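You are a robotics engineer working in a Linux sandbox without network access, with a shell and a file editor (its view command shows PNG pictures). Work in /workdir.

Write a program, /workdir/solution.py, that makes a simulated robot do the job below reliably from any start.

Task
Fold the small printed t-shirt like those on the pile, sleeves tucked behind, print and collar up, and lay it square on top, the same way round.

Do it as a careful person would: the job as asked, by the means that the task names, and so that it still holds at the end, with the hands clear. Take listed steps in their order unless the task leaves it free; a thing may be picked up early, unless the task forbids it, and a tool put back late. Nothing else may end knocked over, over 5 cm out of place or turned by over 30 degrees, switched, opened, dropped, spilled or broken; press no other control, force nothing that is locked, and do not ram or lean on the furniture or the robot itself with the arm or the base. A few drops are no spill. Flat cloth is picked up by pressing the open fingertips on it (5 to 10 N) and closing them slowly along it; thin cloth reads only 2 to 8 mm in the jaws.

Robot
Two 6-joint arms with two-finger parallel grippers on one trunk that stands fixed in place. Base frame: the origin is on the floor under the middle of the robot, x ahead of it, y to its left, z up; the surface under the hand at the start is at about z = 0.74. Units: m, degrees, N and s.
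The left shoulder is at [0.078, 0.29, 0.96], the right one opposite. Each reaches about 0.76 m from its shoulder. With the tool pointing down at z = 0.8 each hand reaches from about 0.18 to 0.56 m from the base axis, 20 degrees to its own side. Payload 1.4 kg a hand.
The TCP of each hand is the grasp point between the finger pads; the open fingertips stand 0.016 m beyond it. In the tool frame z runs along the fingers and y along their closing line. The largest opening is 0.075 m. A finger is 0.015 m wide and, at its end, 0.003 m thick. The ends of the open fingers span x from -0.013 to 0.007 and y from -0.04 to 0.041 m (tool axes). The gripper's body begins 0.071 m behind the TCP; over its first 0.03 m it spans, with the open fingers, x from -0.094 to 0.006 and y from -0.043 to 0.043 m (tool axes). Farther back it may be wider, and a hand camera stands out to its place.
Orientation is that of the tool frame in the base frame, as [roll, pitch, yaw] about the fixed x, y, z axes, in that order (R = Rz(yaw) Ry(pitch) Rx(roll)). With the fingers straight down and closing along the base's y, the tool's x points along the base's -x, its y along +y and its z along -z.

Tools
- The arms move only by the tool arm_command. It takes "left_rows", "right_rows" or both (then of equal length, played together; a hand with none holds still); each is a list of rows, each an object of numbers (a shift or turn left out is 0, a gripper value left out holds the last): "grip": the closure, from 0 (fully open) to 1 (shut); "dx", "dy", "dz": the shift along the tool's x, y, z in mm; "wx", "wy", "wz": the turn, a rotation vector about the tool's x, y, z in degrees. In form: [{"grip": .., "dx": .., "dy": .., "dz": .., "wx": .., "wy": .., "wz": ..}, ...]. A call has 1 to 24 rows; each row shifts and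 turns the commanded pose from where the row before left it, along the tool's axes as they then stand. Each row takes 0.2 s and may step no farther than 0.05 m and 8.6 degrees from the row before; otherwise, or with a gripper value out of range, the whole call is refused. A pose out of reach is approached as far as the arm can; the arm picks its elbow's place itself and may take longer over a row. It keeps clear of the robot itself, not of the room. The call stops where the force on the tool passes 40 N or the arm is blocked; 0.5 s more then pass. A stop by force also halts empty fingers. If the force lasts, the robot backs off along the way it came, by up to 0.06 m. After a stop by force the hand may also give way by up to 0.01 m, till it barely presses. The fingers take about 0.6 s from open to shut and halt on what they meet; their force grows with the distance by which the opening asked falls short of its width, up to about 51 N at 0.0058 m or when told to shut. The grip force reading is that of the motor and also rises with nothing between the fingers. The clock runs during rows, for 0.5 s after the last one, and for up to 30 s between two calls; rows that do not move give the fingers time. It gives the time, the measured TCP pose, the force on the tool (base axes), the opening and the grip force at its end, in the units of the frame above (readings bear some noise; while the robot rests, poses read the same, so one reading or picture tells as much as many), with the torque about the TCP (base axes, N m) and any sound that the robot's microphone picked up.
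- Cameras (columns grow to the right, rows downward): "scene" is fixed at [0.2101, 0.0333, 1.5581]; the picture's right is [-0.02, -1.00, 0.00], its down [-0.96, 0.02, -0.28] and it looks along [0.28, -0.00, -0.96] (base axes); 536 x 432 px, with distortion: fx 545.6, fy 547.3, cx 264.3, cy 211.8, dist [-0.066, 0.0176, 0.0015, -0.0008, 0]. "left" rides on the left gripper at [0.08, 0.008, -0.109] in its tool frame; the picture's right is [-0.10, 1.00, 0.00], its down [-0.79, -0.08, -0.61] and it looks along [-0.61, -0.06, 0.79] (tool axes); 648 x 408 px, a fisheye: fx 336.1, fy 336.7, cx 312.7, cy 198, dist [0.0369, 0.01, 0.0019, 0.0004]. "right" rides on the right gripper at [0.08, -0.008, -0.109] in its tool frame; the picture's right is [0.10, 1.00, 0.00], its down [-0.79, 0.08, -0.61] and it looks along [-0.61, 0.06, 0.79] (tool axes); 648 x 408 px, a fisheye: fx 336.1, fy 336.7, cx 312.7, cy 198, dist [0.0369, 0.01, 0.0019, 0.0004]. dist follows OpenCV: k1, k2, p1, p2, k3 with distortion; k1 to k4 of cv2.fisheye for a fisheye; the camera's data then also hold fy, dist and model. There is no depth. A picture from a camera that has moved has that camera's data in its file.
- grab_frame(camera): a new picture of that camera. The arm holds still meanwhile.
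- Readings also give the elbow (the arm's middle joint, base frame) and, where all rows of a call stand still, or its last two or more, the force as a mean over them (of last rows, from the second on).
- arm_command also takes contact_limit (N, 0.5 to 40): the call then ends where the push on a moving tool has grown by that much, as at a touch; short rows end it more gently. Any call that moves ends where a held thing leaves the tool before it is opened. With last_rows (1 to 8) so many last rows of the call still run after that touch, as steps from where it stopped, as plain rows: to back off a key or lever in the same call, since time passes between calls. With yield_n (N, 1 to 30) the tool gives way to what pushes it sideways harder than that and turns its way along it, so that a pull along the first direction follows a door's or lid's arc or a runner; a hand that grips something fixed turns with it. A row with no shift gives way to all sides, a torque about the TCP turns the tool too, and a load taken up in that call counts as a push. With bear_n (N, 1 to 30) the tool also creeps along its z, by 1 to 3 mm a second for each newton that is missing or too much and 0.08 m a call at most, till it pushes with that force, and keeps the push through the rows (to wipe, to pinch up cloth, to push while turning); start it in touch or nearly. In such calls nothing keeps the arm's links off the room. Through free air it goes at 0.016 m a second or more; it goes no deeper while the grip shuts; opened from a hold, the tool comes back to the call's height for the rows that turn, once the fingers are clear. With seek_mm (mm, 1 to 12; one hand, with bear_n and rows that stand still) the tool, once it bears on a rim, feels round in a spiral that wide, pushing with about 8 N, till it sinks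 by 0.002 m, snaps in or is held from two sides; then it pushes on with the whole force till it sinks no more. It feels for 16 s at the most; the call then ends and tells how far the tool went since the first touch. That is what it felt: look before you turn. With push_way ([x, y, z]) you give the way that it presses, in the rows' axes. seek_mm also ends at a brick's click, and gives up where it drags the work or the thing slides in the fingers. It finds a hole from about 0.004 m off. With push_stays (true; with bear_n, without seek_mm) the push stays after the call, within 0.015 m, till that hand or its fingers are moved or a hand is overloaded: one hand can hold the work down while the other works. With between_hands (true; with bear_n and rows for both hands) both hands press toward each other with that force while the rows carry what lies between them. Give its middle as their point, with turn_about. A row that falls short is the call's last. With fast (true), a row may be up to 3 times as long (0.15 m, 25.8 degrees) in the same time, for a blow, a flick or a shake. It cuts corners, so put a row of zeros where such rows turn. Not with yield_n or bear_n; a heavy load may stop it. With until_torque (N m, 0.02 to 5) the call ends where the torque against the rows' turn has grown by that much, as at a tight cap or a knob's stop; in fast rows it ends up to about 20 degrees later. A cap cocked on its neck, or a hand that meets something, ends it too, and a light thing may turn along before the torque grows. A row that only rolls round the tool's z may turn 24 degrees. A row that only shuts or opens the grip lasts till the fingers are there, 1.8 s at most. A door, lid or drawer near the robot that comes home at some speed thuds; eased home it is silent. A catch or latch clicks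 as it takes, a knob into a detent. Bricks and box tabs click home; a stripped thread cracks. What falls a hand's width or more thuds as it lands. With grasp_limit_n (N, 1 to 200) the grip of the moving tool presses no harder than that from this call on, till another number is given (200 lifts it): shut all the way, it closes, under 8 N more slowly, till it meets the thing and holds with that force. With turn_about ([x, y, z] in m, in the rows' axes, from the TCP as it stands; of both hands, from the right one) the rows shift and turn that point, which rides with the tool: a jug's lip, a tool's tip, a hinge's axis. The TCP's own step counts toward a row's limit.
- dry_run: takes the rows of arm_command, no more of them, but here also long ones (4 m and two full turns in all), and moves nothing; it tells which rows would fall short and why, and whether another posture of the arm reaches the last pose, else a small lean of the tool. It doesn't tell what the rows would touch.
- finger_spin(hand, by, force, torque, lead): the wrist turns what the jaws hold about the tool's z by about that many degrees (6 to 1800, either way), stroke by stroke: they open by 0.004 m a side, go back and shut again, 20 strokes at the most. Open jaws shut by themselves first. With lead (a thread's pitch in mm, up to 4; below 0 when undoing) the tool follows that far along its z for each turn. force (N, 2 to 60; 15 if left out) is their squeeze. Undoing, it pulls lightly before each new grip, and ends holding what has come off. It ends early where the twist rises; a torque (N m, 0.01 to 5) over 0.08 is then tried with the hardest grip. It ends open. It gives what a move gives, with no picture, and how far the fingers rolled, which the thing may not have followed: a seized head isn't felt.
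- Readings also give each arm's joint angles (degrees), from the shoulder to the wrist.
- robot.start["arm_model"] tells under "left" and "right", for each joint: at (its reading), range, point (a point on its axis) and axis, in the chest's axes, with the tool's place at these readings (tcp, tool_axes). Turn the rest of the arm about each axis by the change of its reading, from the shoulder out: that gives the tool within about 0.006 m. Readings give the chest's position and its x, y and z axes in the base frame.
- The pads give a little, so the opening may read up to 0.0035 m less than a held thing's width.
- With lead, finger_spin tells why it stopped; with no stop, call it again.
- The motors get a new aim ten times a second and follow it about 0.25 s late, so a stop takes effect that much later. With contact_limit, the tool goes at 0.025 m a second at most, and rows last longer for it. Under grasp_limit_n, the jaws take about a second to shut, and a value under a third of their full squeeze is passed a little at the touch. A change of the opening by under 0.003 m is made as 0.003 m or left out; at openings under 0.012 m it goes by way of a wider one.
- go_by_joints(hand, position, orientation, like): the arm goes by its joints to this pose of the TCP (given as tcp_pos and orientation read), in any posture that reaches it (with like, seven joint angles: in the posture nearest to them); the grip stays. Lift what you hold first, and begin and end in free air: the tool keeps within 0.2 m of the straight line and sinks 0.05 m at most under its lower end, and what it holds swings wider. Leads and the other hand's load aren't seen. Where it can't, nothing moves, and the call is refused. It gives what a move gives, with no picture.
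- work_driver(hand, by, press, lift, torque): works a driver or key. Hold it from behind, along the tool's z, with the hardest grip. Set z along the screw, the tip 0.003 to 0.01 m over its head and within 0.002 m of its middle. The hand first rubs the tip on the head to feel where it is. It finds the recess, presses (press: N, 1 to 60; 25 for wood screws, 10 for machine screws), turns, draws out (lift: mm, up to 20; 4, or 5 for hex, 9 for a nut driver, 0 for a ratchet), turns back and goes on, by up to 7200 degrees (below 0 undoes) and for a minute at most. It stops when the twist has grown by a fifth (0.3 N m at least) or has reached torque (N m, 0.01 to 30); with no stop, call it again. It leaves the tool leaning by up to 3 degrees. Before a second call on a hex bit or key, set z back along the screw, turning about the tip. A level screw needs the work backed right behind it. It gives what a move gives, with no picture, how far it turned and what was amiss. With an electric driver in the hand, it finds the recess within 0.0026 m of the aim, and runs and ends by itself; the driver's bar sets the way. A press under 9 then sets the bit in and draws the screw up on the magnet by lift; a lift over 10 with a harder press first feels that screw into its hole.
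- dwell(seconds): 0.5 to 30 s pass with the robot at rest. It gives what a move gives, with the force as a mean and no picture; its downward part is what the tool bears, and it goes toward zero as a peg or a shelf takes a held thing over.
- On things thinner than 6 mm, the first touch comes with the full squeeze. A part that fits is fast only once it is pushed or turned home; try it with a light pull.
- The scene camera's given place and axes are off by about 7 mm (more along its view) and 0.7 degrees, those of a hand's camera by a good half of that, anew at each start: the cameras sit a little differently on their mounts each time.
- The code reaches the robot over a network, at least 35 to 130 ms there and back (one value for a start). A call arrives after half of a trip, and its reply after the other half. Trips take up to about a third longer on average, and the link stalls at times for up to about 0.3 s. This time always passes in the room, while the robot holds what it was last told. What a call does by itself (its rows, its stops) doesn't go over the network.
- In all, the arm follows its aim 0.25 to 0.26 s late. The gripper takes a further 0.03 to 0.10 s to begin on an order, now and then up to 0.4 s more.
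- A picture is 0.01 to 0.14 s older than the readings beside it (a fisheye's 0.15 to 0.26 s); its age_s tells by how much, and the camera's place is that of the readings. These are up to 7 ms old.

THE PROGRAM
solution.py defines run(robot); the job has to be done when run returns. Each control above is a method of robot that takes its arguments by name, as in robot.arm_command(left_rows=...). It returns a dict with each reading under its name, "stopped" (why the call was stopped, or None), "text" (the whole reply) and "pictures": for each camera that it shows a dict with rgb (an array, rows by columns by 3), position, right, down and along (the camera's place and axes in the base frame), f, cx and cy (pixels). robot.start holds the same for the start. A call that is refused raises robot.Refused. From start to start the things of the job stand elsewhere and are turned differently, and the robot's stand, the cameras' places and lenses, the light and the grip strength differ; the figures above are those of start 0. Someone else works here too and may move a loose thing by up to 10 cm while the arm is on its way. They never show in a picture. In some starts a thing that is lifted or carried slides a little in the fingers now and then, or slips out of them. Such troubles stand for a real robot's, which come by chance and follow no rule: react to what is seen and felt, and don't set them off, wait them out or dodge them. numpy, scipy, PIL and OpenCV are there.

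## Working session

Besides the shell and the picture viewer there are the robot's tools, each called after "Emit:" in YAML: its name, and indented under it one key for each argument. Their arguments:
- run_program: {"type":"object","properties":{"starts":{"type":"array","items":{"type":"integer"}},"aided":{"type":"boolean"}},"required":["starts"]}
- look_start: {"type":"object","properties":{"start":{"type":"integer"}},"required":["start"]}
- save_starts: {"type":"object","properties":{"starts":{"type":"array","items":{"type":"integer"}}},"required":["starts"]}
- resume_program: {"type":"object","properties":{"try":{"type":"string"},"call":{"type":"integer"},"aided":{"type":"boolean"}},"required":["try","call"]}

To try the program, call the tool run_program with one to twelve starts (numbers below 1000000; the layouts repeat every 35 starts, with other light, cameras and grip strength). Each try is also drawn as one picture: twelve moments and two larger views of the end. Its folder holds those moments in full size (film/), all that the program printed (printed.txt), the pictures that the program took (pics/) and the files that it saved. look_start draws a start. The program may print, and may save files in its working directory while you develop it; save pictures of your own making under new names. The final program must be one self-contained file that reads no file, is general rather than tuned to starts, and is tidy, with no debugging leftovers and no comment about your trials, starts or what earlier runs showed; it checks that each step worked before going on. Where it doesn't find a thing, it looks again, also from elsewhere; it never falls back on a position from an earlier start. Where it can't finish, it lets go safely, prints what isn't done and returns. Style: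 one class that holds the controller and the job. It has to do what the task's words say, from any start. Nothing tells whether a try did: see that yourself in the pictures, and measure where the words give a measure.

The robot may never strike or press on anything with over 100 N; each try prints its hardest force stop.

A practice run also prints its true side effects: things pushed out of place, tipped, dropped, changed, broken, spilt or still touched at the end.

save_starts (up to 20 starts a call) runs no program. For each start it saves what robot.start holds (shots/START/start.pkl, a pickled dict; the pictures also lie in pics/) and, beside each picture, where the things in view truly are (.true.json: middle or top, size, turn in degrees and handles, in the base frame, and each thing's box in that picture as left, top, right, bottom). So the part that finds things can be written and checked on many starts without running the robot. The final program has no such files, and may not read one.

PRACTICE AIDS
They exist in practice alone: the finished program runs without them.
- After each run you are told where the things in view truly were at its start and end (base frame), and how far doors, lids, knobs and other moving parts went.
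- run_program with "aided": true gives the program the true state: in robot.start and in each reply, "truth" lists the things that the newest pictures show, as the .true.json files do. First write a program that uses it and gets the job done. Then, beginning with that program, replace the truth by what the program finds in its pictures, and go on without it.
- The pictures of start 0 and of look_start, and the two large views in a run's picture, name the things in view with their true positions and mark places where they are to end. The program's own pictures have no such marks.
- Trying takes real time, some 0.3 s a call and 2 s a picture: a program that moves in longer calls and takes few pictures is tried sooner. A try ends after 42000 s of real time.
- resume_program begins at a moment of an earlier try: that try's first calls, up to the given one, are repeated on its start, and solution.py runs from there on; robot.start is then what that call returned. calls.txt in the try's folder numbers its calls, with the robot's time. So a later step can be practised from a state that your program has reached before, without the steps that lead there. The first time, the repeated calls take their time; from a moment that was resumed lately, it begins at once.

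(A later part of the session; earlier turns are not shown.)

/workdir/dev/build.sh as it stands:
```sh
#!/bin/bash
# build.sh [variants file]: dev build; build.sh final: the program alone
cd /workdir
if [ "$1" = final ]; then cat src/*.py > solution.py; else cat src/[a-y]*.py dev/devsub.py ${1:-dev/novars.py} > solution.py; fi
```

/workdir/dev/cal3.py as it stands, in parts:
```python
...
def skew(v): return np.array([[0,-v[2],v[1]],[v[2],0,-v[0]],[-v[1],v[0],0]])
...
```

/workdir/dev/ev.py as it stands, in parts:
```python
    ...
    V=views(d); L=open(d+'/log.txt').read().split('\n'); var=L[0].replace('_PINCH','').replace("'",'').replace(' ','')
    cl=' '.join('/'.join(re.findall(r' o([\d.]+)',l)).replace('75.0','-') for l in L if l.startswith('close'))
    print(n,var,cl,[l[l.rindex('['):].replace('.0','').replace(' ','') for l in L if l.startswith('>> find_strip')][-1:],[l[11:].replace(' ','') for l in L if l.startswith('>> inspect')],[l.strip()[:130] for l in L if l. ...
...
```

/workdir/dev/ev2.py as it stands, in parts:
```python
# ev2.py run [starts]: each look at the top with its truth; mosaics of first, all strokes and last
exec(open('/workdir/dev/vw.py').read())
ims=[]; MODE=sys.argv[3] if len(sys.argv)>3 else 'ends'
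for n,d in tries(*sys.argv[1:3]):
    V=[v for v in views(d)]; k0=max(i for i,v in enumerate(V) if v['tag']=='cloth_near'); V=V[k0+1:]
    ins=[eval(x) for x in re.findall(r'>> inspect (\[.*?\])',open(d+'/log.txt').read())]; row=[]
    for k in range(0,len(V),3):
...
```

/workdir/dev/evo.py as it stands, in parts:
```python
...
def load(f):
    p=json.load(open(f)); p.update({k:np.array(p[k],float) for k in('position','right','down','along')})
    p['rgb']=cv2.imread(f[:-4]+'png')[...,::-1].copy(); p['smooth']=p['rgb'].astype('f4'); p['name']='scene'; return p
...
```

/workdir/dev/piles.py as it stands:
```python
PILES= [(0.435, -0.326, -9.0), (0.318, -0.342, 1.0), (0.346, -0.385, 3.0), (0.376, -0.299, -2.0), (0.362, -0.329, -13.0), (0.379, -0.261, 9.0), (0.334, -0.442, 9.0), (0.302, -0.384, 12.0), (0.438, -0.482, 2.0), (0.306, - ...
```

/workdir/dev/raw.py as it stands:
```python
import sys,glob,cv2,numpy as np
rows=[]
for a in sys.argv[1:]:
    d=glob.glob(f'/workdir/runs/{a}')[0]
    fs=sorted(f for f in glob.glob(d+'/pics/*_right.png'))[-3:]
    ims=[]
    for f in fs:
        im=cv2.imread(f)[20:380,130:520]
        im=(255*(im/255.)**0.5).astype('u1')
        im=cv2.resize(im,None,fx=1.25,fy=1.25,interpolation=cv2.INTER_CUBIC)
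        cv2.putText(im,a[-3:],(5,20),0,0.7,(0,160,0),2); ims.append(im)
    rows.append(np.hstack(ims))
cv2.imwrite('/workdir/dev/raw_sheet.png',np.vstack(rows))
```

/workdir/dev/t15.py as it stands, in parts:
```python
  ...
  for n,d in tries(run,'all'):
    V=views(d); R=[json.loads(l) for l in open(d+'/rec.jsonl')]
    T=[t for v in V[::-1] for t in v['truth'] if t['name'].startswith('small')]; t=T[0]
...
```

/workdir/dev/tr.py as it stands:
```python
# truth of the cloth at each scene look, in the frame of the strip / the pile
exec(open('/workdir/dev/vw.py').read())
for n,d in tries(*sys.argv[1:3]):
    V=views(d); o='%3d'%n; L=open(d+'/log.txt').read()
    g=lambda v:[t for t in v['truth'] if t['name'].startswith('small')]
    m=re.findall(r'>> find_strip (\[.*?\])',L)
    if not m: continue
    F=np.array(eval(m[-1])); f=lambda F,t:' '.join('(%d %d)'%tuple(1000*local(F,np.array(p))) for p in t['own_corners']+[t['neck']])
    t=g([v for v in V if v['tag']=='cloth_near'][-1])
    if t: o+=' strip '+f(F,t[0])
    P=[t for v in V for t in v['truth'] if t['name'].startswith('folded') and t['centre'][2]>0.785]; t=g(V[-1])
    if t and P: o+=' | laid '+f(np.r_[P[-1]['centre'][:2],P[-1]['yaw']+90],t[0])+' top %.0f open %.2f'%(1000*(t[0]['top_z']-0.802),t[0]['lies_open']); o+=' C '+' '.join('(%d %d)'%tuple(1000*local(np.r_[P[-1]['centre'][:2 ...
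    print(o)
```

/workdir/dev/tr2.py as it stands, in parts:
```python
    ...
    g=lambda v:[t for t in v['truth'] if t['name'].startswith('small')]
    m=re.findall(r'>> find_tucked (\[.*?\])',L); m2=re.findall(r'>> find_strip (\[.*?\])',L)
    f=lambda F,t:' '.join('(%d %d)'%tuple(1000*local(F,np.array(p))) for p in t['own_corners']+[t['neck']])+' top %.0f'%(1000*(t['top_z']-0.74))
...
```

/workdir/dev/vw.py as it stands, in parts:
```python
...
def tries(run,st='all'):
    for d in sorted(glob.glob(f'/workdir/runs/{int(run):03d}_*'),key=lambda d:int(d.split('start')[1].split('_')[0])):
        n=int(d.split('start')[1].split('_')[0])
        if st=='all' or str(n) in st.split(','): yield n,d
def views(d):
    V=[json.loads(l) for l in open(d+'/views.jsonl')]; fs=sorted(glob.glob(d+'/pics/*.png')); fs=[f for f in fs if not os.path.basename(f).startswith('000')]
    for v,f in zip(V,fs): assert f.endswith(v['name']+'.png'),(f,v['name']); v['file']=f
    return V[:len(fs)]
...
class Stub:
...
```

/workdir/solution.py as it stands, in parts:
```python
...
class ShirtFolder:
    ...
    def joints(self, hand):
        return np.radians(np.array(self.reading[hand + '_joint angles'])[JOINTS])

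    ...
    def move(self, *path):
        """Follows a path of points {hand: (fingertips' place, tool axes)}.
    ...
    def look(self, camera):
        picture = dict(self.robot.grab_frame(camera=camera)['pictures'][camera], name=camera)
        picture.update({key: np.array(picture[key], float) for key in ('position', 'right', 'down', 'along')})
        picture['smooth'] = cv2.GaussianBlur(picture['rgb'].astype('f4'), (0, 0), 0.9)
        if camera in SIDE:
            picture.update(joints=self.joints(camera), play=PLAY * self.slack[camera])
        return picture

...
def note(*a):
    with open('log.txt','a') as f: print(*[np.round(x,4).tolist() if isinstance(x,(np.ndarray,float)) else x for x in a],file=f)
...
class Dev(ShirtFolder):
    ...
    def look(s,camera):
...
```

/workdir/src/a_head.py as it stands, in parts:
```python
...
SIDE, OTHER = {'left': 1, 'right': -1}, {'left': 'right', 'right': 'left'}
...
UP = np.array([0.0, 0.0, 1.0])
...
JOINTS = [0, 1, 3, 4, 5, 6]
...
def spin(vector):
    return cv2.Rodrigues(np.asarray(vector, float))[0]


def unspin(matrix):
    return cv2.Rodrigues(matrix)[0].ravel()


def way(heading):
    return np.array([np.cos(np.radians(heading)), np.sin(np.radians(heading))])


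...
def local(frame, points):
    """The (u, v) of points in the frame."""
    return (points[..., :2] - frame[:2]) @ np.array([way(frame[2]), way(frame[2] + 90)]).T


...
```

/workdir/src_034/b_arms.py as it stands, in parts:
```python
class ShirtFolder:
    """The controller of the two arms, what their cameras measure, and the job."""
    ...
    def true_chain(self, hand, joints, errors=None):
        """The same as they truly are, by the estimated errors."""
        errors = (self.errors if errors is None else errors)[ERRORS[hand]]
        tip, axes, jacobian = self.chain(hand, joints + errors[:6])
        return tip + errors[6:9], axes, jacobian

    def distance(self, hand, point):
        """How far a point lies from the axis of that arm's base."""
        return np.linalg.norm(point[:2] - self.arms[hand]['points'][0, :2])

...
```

View /workdir/dev/sheet.png

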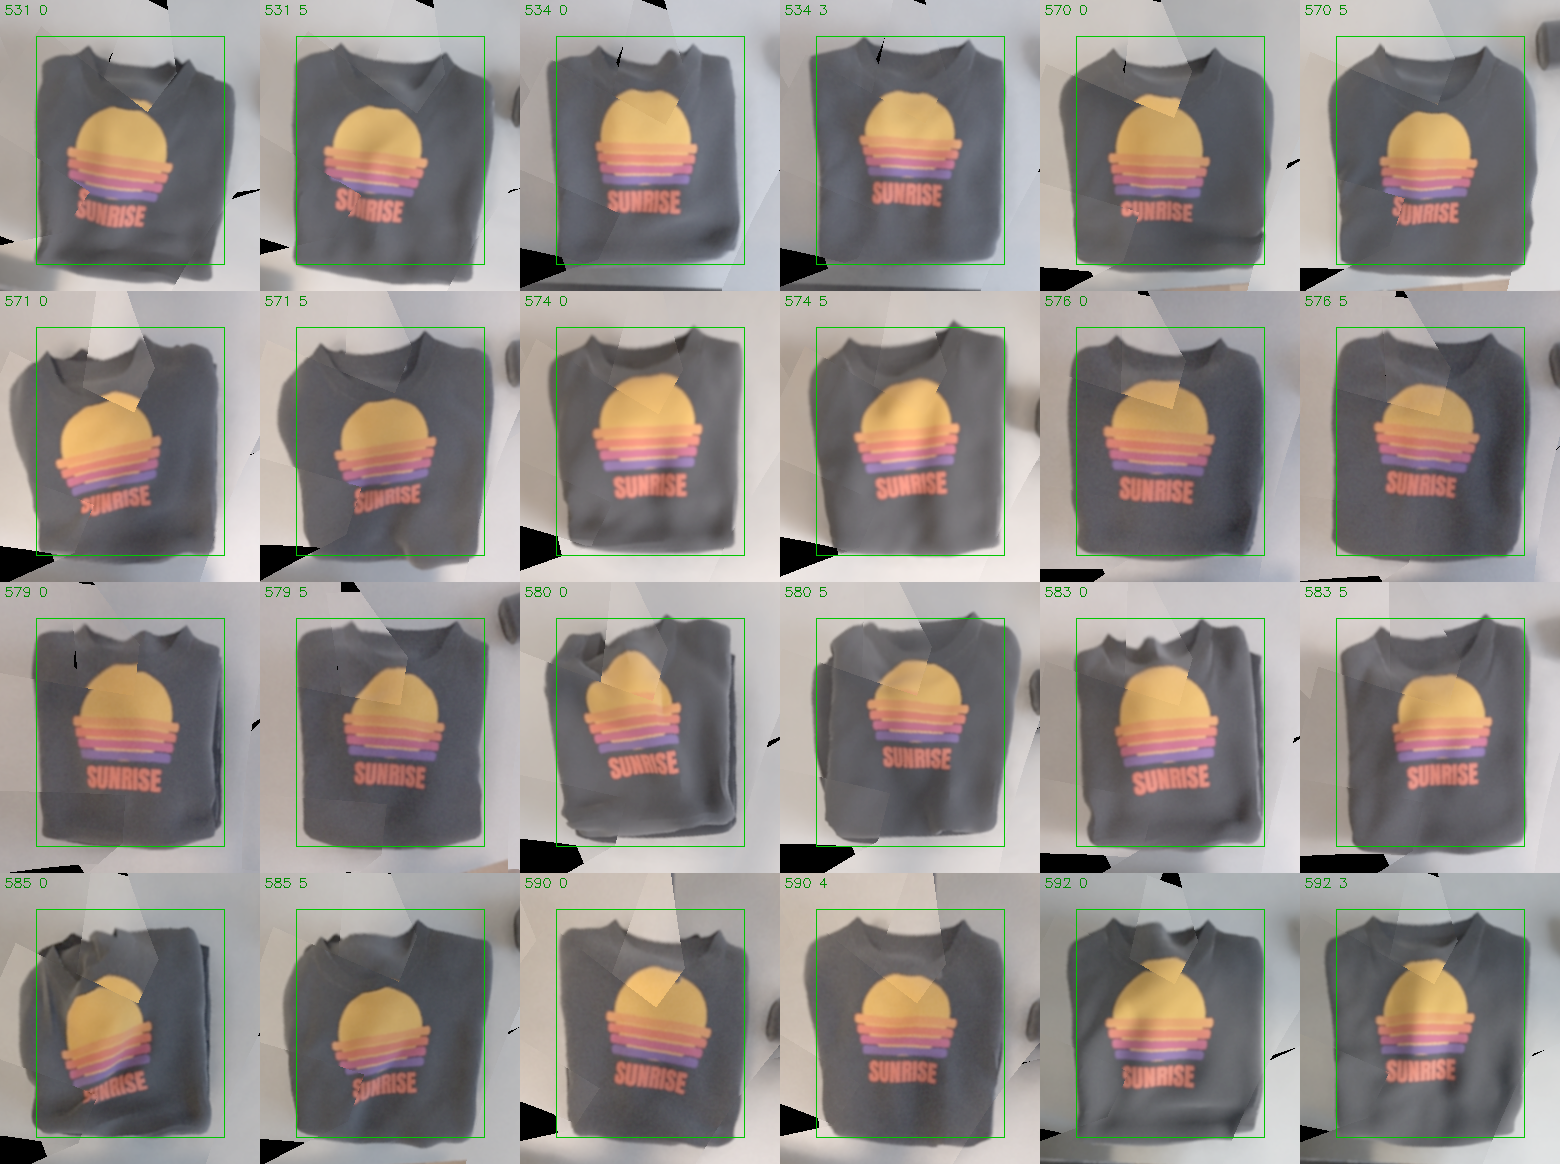

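```bash
cd /workdir && grep -n -A12 'pinch_fold' runs/037_start571/log.txt | cut -c1-220 | head -40; echo; grep -A10 'pinch_fold' runs/037_start585/log.txt | cut -c1-220; echo;  grep -A10 'pinch_fold' runs/037_start590/log.txt | cut -c1-220; for r in 028 029 030 031 032 037; do d=$(ls -d runs/${r}_* | head -1); echo $r $(grep -h '^FOLD_TILTS' $d/solution.py) $(grep -h '^UPPER_LENGTH' $d/solution.py); done
```

```text
95:pinch_fold t=155.2 r=1770 n19 | 0.403 0.152 0.891 e(0 -2 -1) Fz0 o74.8 | 0.454 -0.014 0.893 e(-4 1 1) Fz-2 o74.8
96-press_on   t=156.8 r=1788 n5 | 0.413 0.116 0.761 e(-3 0 -1) Fz0 o47.9 | 0.444 0.026 0.766 e(-1 3 4) Fz0 o47.9
97-press_on   t=157.9 r=1844 n2 | 0.421 0.113 0.750 e(6 -3 8) Fz5 o47.9 | 0.447 0.029 0.750 e(1 6 8) Fz8 o47.9
98-press_on   t=158.9 r=1910 n2 | 0.418 0.114 0.748 e(2 -2 0) Fz8 o47.9 | 0.446 0.026 0.749 e(0 3 1) Fz11 o47.9
99-close      t=161.1 r=2065 n1 | 0.414 0.113 0.748 e(-2 -3 0) Fz12 o3.4 | 0.442 0.023 0.749 e(-3 0 1) Fz10 o5.4
100:pinch_fold t=162.1 r=2145 n1 | 0.413 0.113 0.748 e(-3 -3 -1) Fz11 o22.1 | 0.442 0.023 0.749 e(-3 0 1) Fz10 o5.4
101-press_on   t=163.8 r=2271 n5 | 0.411 0.130 0.761 e(-1 3 -1) Fz1 o47.9 | 0.443 0.022 0.749 e(-3 0 1) Fz11 o5.4
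102-press_on   t=164.8 r=2323 n2 | 0.420 0.125 0.750 e(8 -2 8) Fz5 o47.9 | 0.443 0.022 0.749 e(-3 0 1) Fz10 o5.4
103-press_on   t=165.8 r=2389 n2 | 0.417 0.127 0.748 e(5 0 0) Fz8 o47.9 | 0.443 0.022 0.749 e(-3 0 1) Fz9 o5.4
104-close      t=168.0 r=2578 n1 | 0.413 0.127 0.747 e(1 -1 -1) Fz11 o4.8 | 0.443 0.022 0.749 e(-3 -1 1) Fz10 o5.4
105-lay_on     t=171.8 r=2827 n14 | 0.434 0.033 1.069 e(-31 329 2) Fz-2 o4.8 | 0.458 -0.073 1.069 e(-10 339 1) Fz2 o5.4
106-lay_on     t=175.0 r=3007 n13 | 0.460 -0.300 1.071 e(-5 -3 4) Fz-1 o4.8 | 0.458 -0.405 1.066 e(-10 7 -1) Fz-1 o5.1
107-lay_on     t=177.6 r=3165 n9 | 0.347 -0.297 0.907 e(102 -3 77) Fz-2 o4.8 | 0.342 -0.400 0.924 e(93 10 95) Fz0 o5.1
108-lay_on     t=179.8 r=3341 n8 | 0.251 -0.300 0.842 e(5 -6 13) Fz0 o4.8 | 0.252 -0.405 0.829 e(3 5 0) Fz0 o5.1
109-release    t=180.8 r=3421 n1 | 0.251 -0.299 0.840 e(5 -5 11) Fz1 o21.8 | 0.250 -0.413 0.827 e(1 -3 -3) Fz-1 o22.1
110-release    t=186.1 r=3570 n22 | 0.295 0.417 1.000 e(-5 -3 0) Fz-2 o75.1 | 0.294 -0.419 0.998 e(-6 1 -2) Fz-1 o75.1
111-look_at    t=188.9 r=3576 n11 | 0.292 0.418 1.001 e(-8 -2 1) Fz-1 o75.1 | 0.323 -0.357 0.958 e(-6 5 2) Fz-0 o75.1
112-look_at    t=192.0 r=3585 n11 | 0.292 0.419 1.001 e(-8 -1 1) Fz-1 o75.1 | 0.302 -0.352 0.953 e(-9 -1 0) Fz-0 o75.1

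pinch_fold t=165.1 r=1998 n20 | 0.397 0.153 0.891 e(3 1 -1) Fz1 o75.0 | 0.452 -0.017 0.894 e(-5 -2 2) Fz-1 o75.0
press_on   t=166.7 r=2010 n5 | 0.406 0.117 0.759 e(-2 2 -3) Fz1 o48.1 | 0.442 0.026 0.762 e(-1 3 0) Fz-0 o47.5
press_on   t=167.7 r=2063 n2 | 0.414 0.113 0.748 e(6 -1 6) Fz5 o48.1 | 0.445 0.028 0.749 e(2 5 7) Fz7 o47.5
press_on   t=168.7 r=2127 n2 | 0.412 0.115 0.746 e(4 1 0) Fz8 o47.9 | 0.443 0.026 0.748 e(0 3 1) Fz8 o47.5
close      t=170.9 r=2286 n1 | 0.408 0.114 0.745 e(0 0 -1) Fz10 o3.8 | 0.437 0.022 0.746 e(-6 -1 0) Fz13 o5.7
pinch_fold t=171.8 r=2343 n1 | 0.408 0.114 0.745 e(0 0 -1) Fz10 o21.4 | 0.437 0.022 0.747 e(-6 -1 0) Fz11 o5.7
press_on   t=173.5 r=2468 n5 | 0.404 0.127 0.759 e(1 2 -3) Fz1 o48.5 | 0.437 0.022 0.747 e(-6 -1 0) Fz10 o5.7
press_on   t=175.1 r=2575 n2 | 0.413 0.121 0.749 e(9 -4 7) Fz5 o47.7 | 0.437 0.021 0.747 e(-6 -1 0) Fz10 o5.7
press_on   t=176.1 r=2653 n2 | 0.410 0.124 0.747 e(6 -1 0) Fz7 o47.5 | 0.437 0.021 0.747 e(-6 -1 0) Fz9 o5.7
close      t=178.0 r=2797 n1 | 0.405 0.123 0.746 e(1 -2 -1) Fz11 o3.8 | 0.437 0.021 0.747 e(-6 -1 0) Fz10 o5.7
pinch_fold t=179.0 r=2855 n1 | 0.406 0.123 0.746 e(2 -2 -1) Fz10 o21.4 | 0.437 0.021 0.747 e(-6 -1 0) Fz10 o5.7
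press_on   t=180.7 r=2964 n5 | 0.409 0.110 0.759 e(-2 3 -3) Fz-1 o48.5 | 0.437 0.021 0.747 e(-6 -1 0) Fz11 o5.7
press_on   t=181.7 r=3034 n2 | 0.418 0.106 0.748 e(7 -1 6) Fz3 o48.5 | 0.437 0.021 0.747 e(-5 -1 0) Fz10 o5.7
press_on   t=182.6 r=3106 n2 | 0.416 0.109 0.747 e(5 2 0) Fz8 o48.3 | 0.437 0.021 0.747 e(-5 -1 0) Fz10 o5.7
close      t=184.8 r=3264 n1 | 0.415 0.109 0.746 e(4 2 0) Fz10 o4.6 | 0.437 0.021 0.747 e(-5 -1 0) Fz11 o5.5
lay_on     t=188.6 r=3543 n14 | 0.437 0.050 1.065 e(-49 354 -2) Fz-1 o4.6 | 0.461 -0.039 1.068 e(-28 361 1) Fz1 o5.5
lay_on     t=191.8 r=3694 n13 | 0.480 -0.305 1.076 e(-6 -1 9) Fz-0 o4.6 | 0.478 -0.392 1.064 e(-11 8 -3) Fz-2 o5.3
lay_on     t=194.4 r=3825 n9 | 0.368 -0.304 0.904 e(101 -3 75) Fz0 o4.4 | 0.360 -0.392 0.922 e(90 5 93) Fz0 o5.0
lay_on     t=196.6 r=3930 n8 | 0.279 -0.304 0.834 e(12 -3 6) Fz-1 o4.4 | 0.274 -0.394 0.828 e(3 3 -1) Fz0 o5.0
release    t=197.6 r=3972 n1 | 0.273 -0.304 0.832 e(6 -3 3) Fz-1 o21.6 | 0.272 -0.402 0.826 e(2 -5 -3) Fz0 o22.1
release    t=202.6 r=4042 n21 | 0.293 0.421 0.998 e(-7 1 -2) Fz-1 o74.3 | 0.293 -0.417 1.000 e(-7 3 0) Fz-1 o75.0

pinch_fold t=127.6 r=1735 n19 | 0.448 0.045 0.892 e(-4 2 0) Fz-1 o74.9 | 0.395 -0.122 0.892 e(3 3 0) Fz-1 o74.9
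press_on   t=129.2 r=1756 n5 | 0.439 0.003 0.762 e(0 -2 0) Fz-0 o48.0 | 0.406 -0.088 0.761 e(0 -1 -1) Fz0 o48.0
press_on   t=130.3 r=1825 n2 | 0.444 -0.001 0.754 e(5 -6 12) Fz4 o48.0 | 0.410 -0.084 0.748 e(4 3 6) Fz7 o48.0
press_on   t=131.3 r=1894 n2 | 0.440 0.002 0.751 e(1 -3 -1) Fz8 o48.0 | 0.408 -0.086 0.747 e(2 1 1) Fz10 o48.0
close      t=133.3 r=2047 n1 | 0.436 0.004 0.752 e(-3 -1 0) Fz11 o5.5 | 0.406 -0.088 0.746 e(0 -1 0) Fz11 o5.3
lay_on     t=136.6 r=2270 n12 | 0.460 -0.033 1.073 e(-16 282 8) Fz-3 o5.3 | 0.430 -0.128 1.067 e(-75 287 2) Fz-2 o5.3
lay_on     t=139.4 r=2440 n11 | 0.470 -0.318 1.065 e(-7 -3 0) Fz-1 o5.0 | 0.497 -0.411 1.056 e(-9 4 -9) Fz-3 o5.0
lay_on     t=141.7 r=2625 n8 | 0.379 -0.338 0.919 e(117 22 92) Fz0 o5.0 | 0.398 -0.426 0.929 e(107 34 102) Fz0 o5.0
lay_on     t=143.8 r=2794 n8 | 0.274 -0.365 0.849 e(11 -5 23) Fz2 o5.0 | 0.285 -0.450 0.832 e(-7 10 5) Fz2 o4.8
release    t=144.8 r=2854 n1 | 0.268 -0.364 0.841 e(6 -4 14) Fz1 o22.1 | 0.282 -0.453 0.831 e(-9 7 4) Fz1 o21.8
release    t=150.3 r=2971 n24 | 0.293 0.417 0.998 e(-7 -3 -2) Fz-1 o74.9 | 0.293 -0.417 0.998 e(-7 3 -2) Fz-0 o74.9
028 FOLD_TILTS, FOLD_ROLLS = (22, 40), (23, 30) UPPER_LENGTH, FOLD_PINCH, ALL_LAYERS = 0.228, 0.049, 0.004
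029 FOLD_TILTS, FOLD_ROLLS = (22, 40), (23, 30) UPPER_LENGTH, FOLD_PINCH, ALL_LAYERS = 0.228, 0.049, 0.004
030 FOLD_TILTS, FOLD_ROLLS, SPARE_ROLL, EASING = (22, 40), (23, 30), 6, 1.3 UPPER_LENGTH, FOLD_PINCH, ALL_LAYERS = 0.228, 0.049, 0.004
031 FOLD_TILTS, FOLD_ROLLS, SPARE_ROLL, EASING = (22, 40), (23, 30), 6, 1.3 UPPER_LENGTH, FOLD_PINCH, ALL_LAYERS = 0.228, 0.049, 0.004
032 FOLD_TILTS, FOLD_ROLLS, SPARE_ROLL, EASING = (22, 40), (23, 30), 6, 1.3 UPPER_LENGTH, FOLD_PINCH, ALL_LAYERS = 0.228, 0.049, 0.004
037 FOLD_TILTS, FOLD_ROLLS, SPARE_ROLL, EASING = (22, 40), (23, 30), 6, 1.3 UPPER_LENGTH, FOLD_PINCH, ALL_LAYERS = 0.228, 0.049, 0.004
```

```bash
cd /workdir && cat > dev/skew.py <<'EOF'
exec(open('/workdir/dev/vw.py').read())
R=[]
for run in sys.argv[1:]:
  for n,d in tries(run):
    L=open(d+'/log.txt').read(); ins=re.findall(r'>> inspect (\[.*?\])',L)
    if not ins: continue
    off=1000*eval(ins[0])[4]; rec=[json.loads(l) for l in open(d+'/rec.jsonl')]; V=views(d)
    k=[i for i,r in enumerate(rec) if r['tag']=='lay_on']; kp=[i for i,r in enumerate(rec) if r['tag']=='pinch_fold'][0]
    s=ShirtFolder(Stub(n)); s.errors=np.array([v for v in V if v['tag']=='cloth_near'][-1]['errors'])
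    pile=np.array(eval(re.findall(r'>> find_pile (\[.*?\])',L[:L.index('lay_on')])[-1])); strip=np.array(eval(re.findall(r'>> find_strip (\[.*?\])',L)[-1]))
    def pose(r,h): return s.true_chain(h,np.radians(np.array(r[h]['q'])[JOINTS]))[:2]
    hi=max([i for i in k if rec[i]['left']['g'][2]>1.0],key=lambda i:i); c=k[0]-1
    P={h:pose(rec[hi],h) for h in SIDE}; Q={h:pose(rec[c],h) for h in SIDE}
    T=spin(UP*np.radians(pile[2]-strip[2])); rot={h:np.degrees(unspin(P[h][1]@(T@Q[h][1]).T)) for h in SIDE}
    roll={h:-SIDE[h]*rot[h][:2]@way(pile[2]) for h in SIDE}; pitch={h:rot[h][:2]@way(pile[2]+90) for h in SIDE}
    lines=L[L.index('pinch_fold'):L.index('lay_on')].split('\n'); ops=[[float(x) for x in re.findall(r' o([\d.]+)',l)] for l in lines if l.startswith('close')]
    pv=[1000*local(strip,Q[h][0])[1] for h in SIDE]; lv=[1000*local(pile,P[h][0])[1] for h in SIDE]
    dz=1000*(P['left'][0][2]-P['right'][0][2]); dz0=1000*(Q['left'][0][2]-Q['right'][0][2])
    R.append([off,n%35,dz,dz0,roll['left'],roll['right'],pitch['left'],pitch['right'],rot['left'][2],rot['right'][2],*pv,*lv,len(ops),*ops[-1],1000*s.distance('left',P['left'][0]),pile[2],strip[2],1000*pile[0],int(run),n])
R=np.array(sorted(R)); np.save('/tmp/skew.npy',R)
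names='off lay dz dz0 rollL rollR pitL pitR yawL yawR pvL pvR lvL lvR np oL oR dist pileh striph px run n'.split()
print(' '.join('%5s'%x for x in names))
for r in R: print(' '.join('%5.1f'%x if nm in('oL','oR') else '%5.0f'%x for x,nm in zip(r,names)))
print(' '.join('%5.2f'%np.corrcoef(R[:,0],R[:,j])[0,1] for j in range(R.shape[1])))
EOF
python3 dev/skew.py 29 30 31 32 37
```

```text
Traceback (most recent call last):
  File "/workdir/dev/skew.py", line 5, in <module>
    L=open(d+'/log.txt').read(); ins=re.findall(r'>> inspect (\[.*?\])',L)
      ~~~~^^^^^^^^^^^^^^
FileNotFoundError: [Errno 2] No such file or directory: '/workdir/runs/030_start500/log.txt'
```

```bash
cd /workdir && for r in 018 019 021 022 028 029 030 031 032 037; do echo $r $(ls runs/${r}_*/log.txt 2>/dev/null | wc -l) $(grep -h '^FOLD_TILTS' $(ls -d runs/${r}_* | head -1)/solution.py); done; python3 dev/skew.py 28 29 32 37
```

```text
018 12 FOLD_TILTS, FOLD_ROLL = (22, 40), 30
019 12 FOLD_TILTS, FOLD_ROLL = (22, 40), 30
021 12 FOLD_TILTS, FOLD_ROLL = (22, 40), 30
022 12 FOLD_TILTS, FOLD_ROLLS = (22, 40), (30, 30)
028 12 FOLD_TILTS, FOLD_ROLLS = (22, 40), (23, 30)
029 12 FOLD_TILTS, FOLD_ROLLS = (22, 40), (23, 30)
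030 0 FOLD_TILTS, FOLD_ROLLS, SPARE_ROLL, EASING = (22, 40), (23, 30), 6, 1.3
031 0 FOLD_TILTS, FOLD_ROLLS, SPARE_ROLL, EASING = (22, 40), (23, 30), 6, 1.3
032 6 FOLD_TILTS, FOLD_ROLLS, SPARE_ROLL, EASING = (22, 40), (23, 30), 6, 1.3
037 12 FOLD_TILTS, FOLD_ROLLS, SPARE_ROLL, EASING = (22, 40), (23, 30), 6, 1.3Traceback (most recent call last):
  File "/workdir/dev/skew.py", line 8, in <module>
    k=[i for i,r in enumerate(rec) if r['tag']=='lay_on']; kp=[i for i,r in enumerate(rec) if r['tag']=='pinch_fold'][0]
                                                              ~~~~~~~~~~~~~~~~~~~~~~~~~~~~~~~~~~~~~~~~~~~~~~~~~~~~~~~^^^
IndexError: list index out of range
```

```bash
cd /workdir && sed -i "s/; kp=\[i for i,r in enumerate(rec) if r\['tag'\]=='pinch_fold'\]\[0\]//; s/lines=L\[L.index('pinch_fold'):L.index('lay_on')\]/lines=L[L.rindex('>> find_strip'):L.index('lay_on')]/" dev/skew.py && python3 dev/skew.py 28 29 32 37
```

```text
Traceback (most recent call last):
  File "/workdir/dev/skew.py", line 19, in <module>
    R.append([off,n%35,dz,dz0,roll['left'],roll['right'],pitch['left'],pitch['right'],rot['left'][2],rot['right'][2],*pv,*lv,len(ops),*ops[-1],1000*s.distance('left',P['left'][0]),pile[2],strip[2],1000*pile[0],int(run),n])
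                                                                                                                                       ~~~^^^^
IndexError: list index out of range
```

```bash
cd /workdir && sed -i "s/lines=L\[L.rindex('>> find_strip'):L.index('lay_on')\]/lines=L[L.rindex('>> find_strip'):]/" dev/skew.py && python3 dev/skew.py 28 29 32 37
```

```text
  off   lay    dz   dz0 rollL rollR  pitL  pitR  yawL  yawR   pvL   pvR   lvL   lvR    np    oL    oR  dist pileh striph    px   run     n
  -17     6     7     2    45     1   -77   -42   -97    65   441  -355    51   -43     1   5.2   5.5   722    12   -18   320    28     6
  -15    30     9     5    45     8    -6   -31     5   -15    47   -50    51   -46     1   5.5   5.3   742    12   -20   367    37   590
   -5    22     0    -4    48    10   -18   -33    14    -7    47   -47    46   -47     1   5.1   4.5   730    -3   -19   474    29    22
   -5     0     7     4    47    13   -18   -20    14    -6    48   -50    46   -48     1   5.4   5.8   725    -7   -19   443    29     0
   -4     0     5     5    27    24   -91   -45   -87    67   384  -396    45   -49     1   4.9   4.4   727    -8   -21   443    28    35
   -4     6     9     5    39     6    -4   -27     2   -18    47   -51    50   -44     1   5.0   5.6   729    11   -20   323    37   531
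   -4    22    -5     5    32    14   -90   -52   -86    71   359  -443    42   -46     1   5.5   5.5   730    -2   -17   472    28    57
   -3    24     9     2    42     7   -86   -41   -91    67   403  -392    46   -45     1   5.3   5.6   739    -4   -18   302    28    24
   -0    22    -1     1    47    12   -18   -32    15    -6    45   -49    49   -48     1   4.2   5.4   732    -4   -19   473    29    92
   -0    22     1    -4    42    18   -12   -22     9    -9    47   -51    50   -51     1   4.8   5.8   697    -3   -18   437    32    22
   -0    14     5     1    44    18    -8   -28     6   -15    45   -48    48   -45     1   5.5   5.6   734     7    18   400    37   574
    1     4    10     8    48    13   -18   -19    15    -9    49   -51    48   -49     1   5.5   5.2   738   -12   -19   360    29     4
    1     9    11     4    30    16    -1   -18    -1   -13    46   -49    48   -47     1   4.8   5.5   647     5   -19   304    37   534
    1    32    10     5    33    12    -3   -26     1    -9    46   -48    51   -45     1   5.0   4.5   683     4   -22   300    37   592
    1    22     4     0    42    20   -10   -21     7    -9    48   -49    46   -49     1   5.8   5.3   694    -3   -17   433    32    57
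    3    19     3     1    45     9   -17   -15    14    -5    46   -50    45   -50     1   5.4   5.4   735   -16   -21   404    29    54
    3    22     6    -2    47     2   -17   -33    13    -5    46   -48    44   -48     1   5.0   5.6   728    -2   -16   474    29    57
    4    19     7     2    31    27   -95   -42   -84    70   417  -374    46   -50     1   5.0   5.6   733   -14   -19   406    28    19
    5    19     6     0    46    15   -18   -15    15    -6    46   -52    42   -51     1   4.9   5.7   738   -15   -18   408    37   579
    6    10     7     1    45    18   -10   -23     8   -15    46   -62    46   -60     2   4.7   5.1   733    -3    17   352    37   570
    6    16     5     2    46    15   -14   -20    11   -10    47   -50    48   -45     1   5.5   5.5   733    -8   -19   351    29    16
    7    16     7     7    46    15   -14   -19    12   -10    46   -50    47   -45     1   5.5   5.2   731    -9   -21   353    37   576
    7     1    12     3    44    10   -77   -42   -97    67   409  -389    50   -47     1   5.0   5.3   701     2   -18   316    28     1
    7    19     5     1    46    14   -18   -14    15    -6    47   -49    43   -49     1   5.6   5.2   739   -16   -20   407    29    19
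    8     8     8     1    59    -1   -66   -55   -61   100   399  -395    47   -43     1   5.5   5.5   740     2    18   431    28    43
    8     0    12     3    47     5   -18   -20    14    -5    48   -51    45   -48     1   5.3   5.1   725    -7   -20   442    29    35
    9    26     9     2    42     7   -81   -44   -96    69   402  -386    50   -47     1   5.5   5.2   718    -1   -19   290    28    26
   10    23     8     5    59    -3   -66   -48   -61   102   379  -412    48   -46     1   4.6   5.9   733    -6    18   332    28    23
   12     8     1     0    60    -5   -63   -54   -61   102   399  -388    47   -42     1   5.3   5.7   734     5    19   424    28     8
   12    22    -6     5    31    14   -90   -52   -86    70   358  -439    45   -46     1   5.4   5.4   729    -2   -18   471    28    22
   13    22     9    -2    43    19   -11   -22     7    -9    46   -48    45   -49     1   4.5   4.2   699    -3   -19   436    32   162
   13    23     5    -5    41    21    -7   -23     6   -13    49   -48    49   -40     1   4.9   4.9   724    -6    20   331    37   583
   14    22     6     1    43    18   -12   -21     8    -9    49   -49    48   -49     1   5.8   5.5   701    -4   -20   435    32   512
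   15    22    11    -0    42    18   -12   -20     8    -9    47   -51    46   -50     1   5.7   4.7   698    -4   -18   436    32   127
   16    22     4     0    43    18   -12   -21     9    -9    46   -48    45   -51     1   5.4   5.4   703    -4   -21   437    32    92
   22    25     6    -1    46    16   -10   -23     9   -13    49   -46    48   -44     1   4.9   5.2   727    -0    17   362    29    25
   22    20     2    -5    47    13   -15   -24    13    -9    48   -47    47   -44     1   5.1   6.1   732    -2    18   436    29    20
   29    20     9    -9    49    11   -17   -24    15    -8    50   -48    51   -48     1   5.1   5.5   734    -3    18   441    37   580
   30    25    12    -0    49    14   -12   -23    10   -12    41   -48    43   -44     3   4.6   5.5   736    -1    21   361    37   585
   30    22     0     1    47     1   -18   -34    14    -4    46   -50    46   -49     1   4.2   5.5   728    -4   -19   476    29   127
   32    13     7     4    43    10   -77   -47  -100    65   396  -385    48   -45     1   5.0   5.0   698    11   -21   374    28    13
   32    11     5    -2    41    15    -4   -24     7   -13    60   -49    61   -45     2   4.8   5.4   721    -1    18   339    37   571
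 1.00  0.17  0.02 -0.42  0.20  0.04  0.14  0.09  0.14 -0.09 -0.13  0.11  0.11  0.02  0.38 -0.27  0.03 -0.05 -0.07  0.45  0.09  0.09  0.12
```

```bash
cd /workdir && python3 - <<'EOF'
import numpy as np
np.set_printoptions(precision=2,suppress=True,linewidth=200)
R=np.load('/tmp/skew.npy'); names='off lay dz dz0 rollL rollR pitL pitR yawL yawR pvL pvR lvL lvR np oL oR dist pileh striph px run n'.split(); c=dict(zip(names,R.T))
def fit(cols,mask=slice(None)):
    X=np.c_[np.ones(len(R)),np.array([eval(x,dict(c,np=np)) for x in cols]).T][mask]; y=c['off'][mask]; b=np.linalg.lstsq(X,y,rcond=None)[0]; r=y-X@b; se=np.sqrt(np.diag(np.linalg.inv(X.T@X))*r.var()*len(y)/(len(y)-len(b)))
    print(cols,b,se,'sd',y.std().round(1),r.std().round(1),len(y))
for m in (slice(None),c['run']>28):
    fit(['dz','dz0'],m); fit(['dz','dz0','np.sign(striph)'],m); fit(['dz-dz0','np.sign(striph)'],m); fit(['dz-dz0','np.sign(striph)','pileh'],m); fit(['dz-dz0','np.sign(striph)','pileh','oL'],m)
fit(['dz-dz0','np.sign(striph)','rollL','rollR'],c['run']>28)
EOF
python3 dev/tr.py 37 all | cut -c1-250
```

```text
['dz', 'dz0'] [ 8.32  0.2  -1.41] [2.89 0.4  0.48] sd 11.6 10.5 42
['dz', 'dz0', 'np.sign(striph)'] [10.33  0.1  -0.91  4.44] [2.91 0.39 0.52 2.05] sd 11.6 9.9 42
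['dz-dz0', 'np.sign(striph)'] [8.49 0.37 5.33] [2.61 0.34 1.97] sd 11.6 10.2 42
['dz-dz0', 'np.sign(striph)', 'pileh'] [ 8.05  0.37  5.63 -0.24] [2.65 0.34 1.99 0.24] sd 11.6 10.0 42
['dz-dz0', 'np.sign(striph)', 'pileh', 'oL'] [36.03  0.35  5.18 -0.25 -5.47] [21.74  0.33  2.    0.24  4.22] sd 11.6 9.8 42
['dz', 'dz0'] [ 4.81  0.78 -1.8 ] [3.81 0.56 0.53] sd 11.6 9.7 30
['dz', 'dz0', 'np.sign(striph)'] [ 8.52  0.48 -1.16  4.78] [4.04 0.55 0.59 2.36] sd 11.6 9.0 30
['dz-dz0', 'np.sign(striph)'] [6.82 0.77 5.52] [3.77 0.49 2.28] sd 11.6 9.2 30
['dz-dz0', 'np.sign(striph)', 'pileh'] [ 5.51  0.79  6.2  -0.47] [3.69 0.47 2.22 0.26] sd 11.6 8.7 30
['dz-dz0', 'np.sign(striph)', 'pileh', 'oL'] [38.7   0.85  5.39 -0.53 -6.66] [20.21  0.45  2.2   0.26  3.99] sd 11.6 8.2 30
['dz-dz0', 'np.sign(striph)', 'rollL', 'rollR'] [-6.2   0.81  5.37  0.33 -0.14] [23.69  0.5   2.47  0.46  0.4 ] sd 11.6 9.0 30
531 strip (0 22) (-2 -63) (310 23) (335 90) (425 17) | laid (64 17) (62 -79) (25 -34) (63 28) (99 -2) top 33 open 0.29
534 strip (5 23) (10 -64) (302 6) (354 39) (422 3) | laid (73 33) (85 -52) (33 -38) (55 30) (104 -7) top 33 open 0.28
570 strip (-9 37) (10 -45) (349 28) (309 -28) (425 6) | laid (84 44) (66 -16) (47 -11) (31 2) (99 -4) top 36 open 0.30
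571 strip (-6 31) (8 -30) (346 -1) (321 -19) (425 10) | laid (43 104) (45 -36) (61 13) (51 -20) (96 18) top 34 open 0.29
574 strip (-7 20) (7 -25) (343 14) (325 -25) (422 -2) | laid (78 55) (86 -39) (44 37) (52 -1) (108 7) top 34 open 0.29
576 strip (6 16) (-8 -69) (296 12) (353 68) (425 10) | laid (48 33) (78 -75) (14 -29) (58 8) (108 -7) top 36 open 0.29
579 strip (3 28) (-7 -44) (314 -2) (338 15) (421 10) | laid (68 9) (73 -39) (22 31) (72 -24) (111 -8) top 37 open 0.28
580 strip (-13 34) (5 -21) (350 -19) (302 16) (419 4) | laid (80 69) (65 -45) (61 -2) (29 -1) (118 -9) top 36 open 0.30
583 strip (-4 49) (6 -28) (342 -33) (315 0) (426 -1) | laid (56 42) (52 -3) (45 1) (12 1) (107 2) top 37 open 0.29
585 strip (-11 37) (2 -50) (334 -36) (311 -15) (419 -5) | laid (93 7) (67 -59) (52 -1) (4 -2) (93 15) top 31 open 0.28
590 strip (8 6) (-4 -44) (318 14) (351 -12) (425 7) | laid (63 35) (69 -69) (15 6) (80 0) (106 1) top 34 open 0.29
592 strip (0 18) (0 -61) (312 -3) (340 49) (426 10) | laid (74 11) (68 -82) (41 2) (56 -3) (110 3) top 36 open 0.30
```

```bash
cd /workdir && python3 - <<'EOF'
import json
V=[json.loads(l) for l in open('runs/037_start592/views.jsonl')]
for t in V[-1]['truth']: print(t)
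EOF
python3 dev/raw.py 037_start571 037_start585 037_start592
```

```text
{'name': 'small printed t-shirt', 'centre': [0.3, -0.346, 0.815], 'corners': [[0.204, -0.261, 0.811], [0.207, -0.439, 0.813], [0.405, -0.443, 0.806], [0.391, -0.23, 0.8]], 'top_z': 0.838, 'own_corners': [[0.38, -0.33, 0.813], [0.379, -0.424, 0.808], [0.347, -0.34, 0.813], [0.363, -0.346, 0.808]], 'lies_open': 0.3, 'neck': [0.416, -0.336, 0.804]}
{'name': 'folded printed t-shirt', 'centre': [0.306, -0.345, 0.792], 'size': [0.189, 0.229, 0.021], 'yaw': -87.0, 'tilt': 0, 'foot_top_z': [0.782, 0.802]}
{'name': 'folded printed t-shirt', 'centre': [0.312, -0.348, 0.771], 'size': [0.189, 0.229, 0.021], 'yaw': -85.0, 'tilt': 0, 'foot_top_z': [0.758, 0.783]}
{'name': 'folded printed t-shirt', 'centre': [0.318, -0.344, 0.75], 'size': [0.189, 0.229, 0.021], 'yaw': -88.0, 'tilt': 0, 'foot_top_z': [0.738, 0.762]}
```

View /workdir/dev/raw_sheet.png

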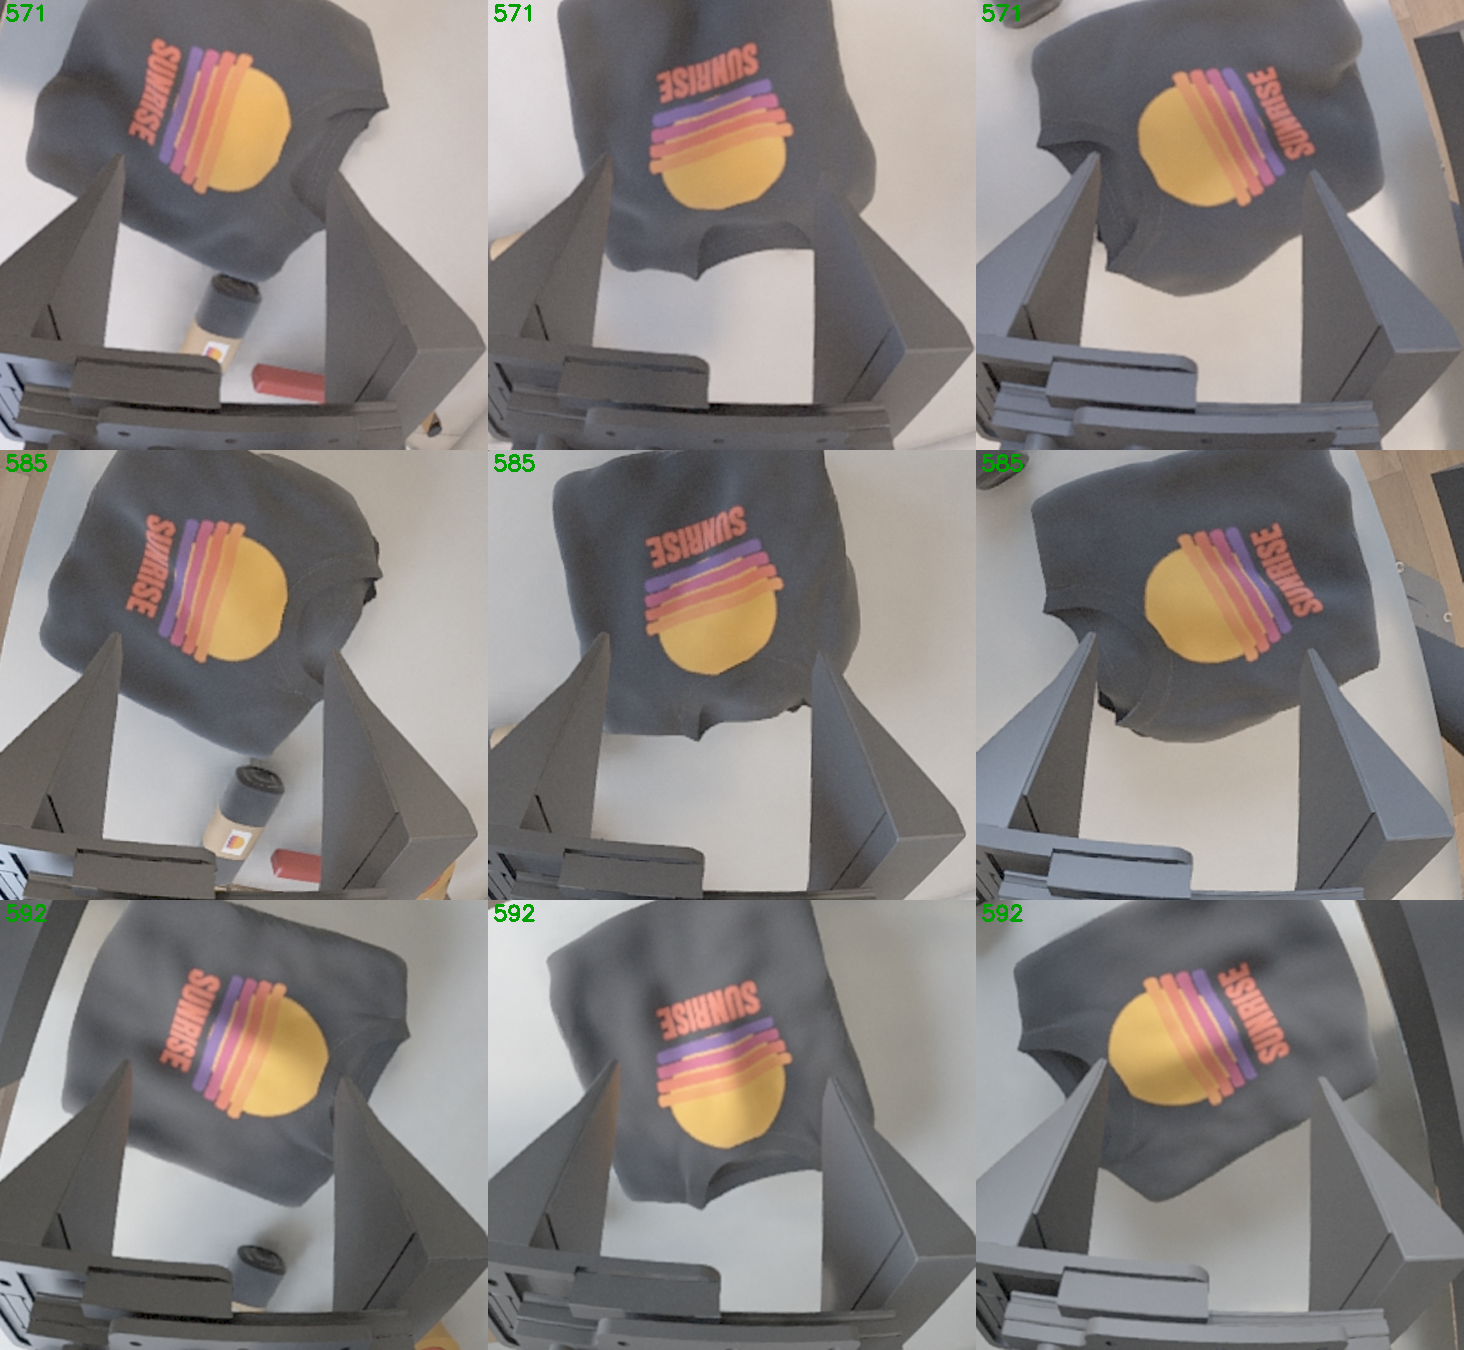

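```bash
cd /workdir && python3 - <<'EOF'
import json,numpy as np
o=[]
for i in range(35):
    T={t['name']:t for c in('scene','left','right') for t in json.load(open(f'shots/{i}/pics/000_{c}.true.json'))['things']}
    t=T['small printed t-shirt']; h=np.mean(t['own_corners'][:2],0)[:2]; d=np.array(t['neck'][:2])-h; d/=np.linalg.norm(d)
    if (h+0.05*d)[1]<-0.008: o.append((i,round((h+0.05*d)[1],3)))
print(o)
EOF
cat > dev/v8.py <<'EOF'
VARS={}
Dev.droop=0.0
_above,_carry,_lay=Dev.above,Dev.carry,Dev.lay_on
def above(s,spots,height,**more):
    p=_above(s,spots,height,**more)
    for h in spots: p[h]=(p[h][0]-s.droop/2*SIDE[h]*UP,p[h][1])
    return p
def hang(s,tag,F):
    s.look('scene'); T=json.loads(open('views.jsonl').readlines()[-1])['truth']; T=[t for t in T if t['name'].startswith('small')]
    tips={h:s.true_chain(h,s.joints(h))[0] for h in SIDE}; mid=(tips['left']+tips['right'])/2
    L=lambda p:'(%d %d %d)'%(*1000*(local(F,np.array(p))-local(F,mid)),1000*(p[2]-mid[2]))
    if T: t=T[0]; note('HANG',tag,'dz %d'%(1000*(tips['left']-tips['right'])[2]),'mid',L(t['centre']),'neck',L(t['neck']),'own',*map(L,t['own_corners']),'top %d'%(1000*(t['top_z']-mid[2])),'wide %d %d'%tuple(1000*f(local(F,np.array(t['corners']))[:,1]-local(F,mid)[1]) for f in(max,min)))
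def carry(s,*path):
    if sys._getframe(1).f_code.co_name!='lay_on': return _carry(s,*path)
    if len(path)==4:
        _carry(s,*path); hang(s,'a',s.pile)
        for k in 'bc': s.robot.dwell(seconds=0.5); hang(s,k,s.pile)
        s.droop=0.012
        p={h:(path[-1][h][0]-s.droop/2*SIDE[h]*UP,path[-1][h][1]) for h in SIDE}
        s.move(p,dict(p,rows=3)); hang(s,'droop',s.pile)
        if s.far!='left': s.droop=0.002
    else:
        _carry(s,*path); s.droop=0.0
Dev.above,Dev.carry=above,carry
VARS={n:{'FOLD_LINES':(0.083,0.074)} for n in range(1000)}
EOF
dev/build.sh dev/v8.py; python3 -m py_compile solution.py
```

```text
[(8, np.float64(-0.081)), (10, np.float64(-0.045)), (11, np.float64(-0.025)), (14, np.float64(-0.062)), (20, np.float64(-0.02)), (23, np.float64(-0.024)), (25, np.float64(-0.031)), (33, np.float64(-0.06))]
```

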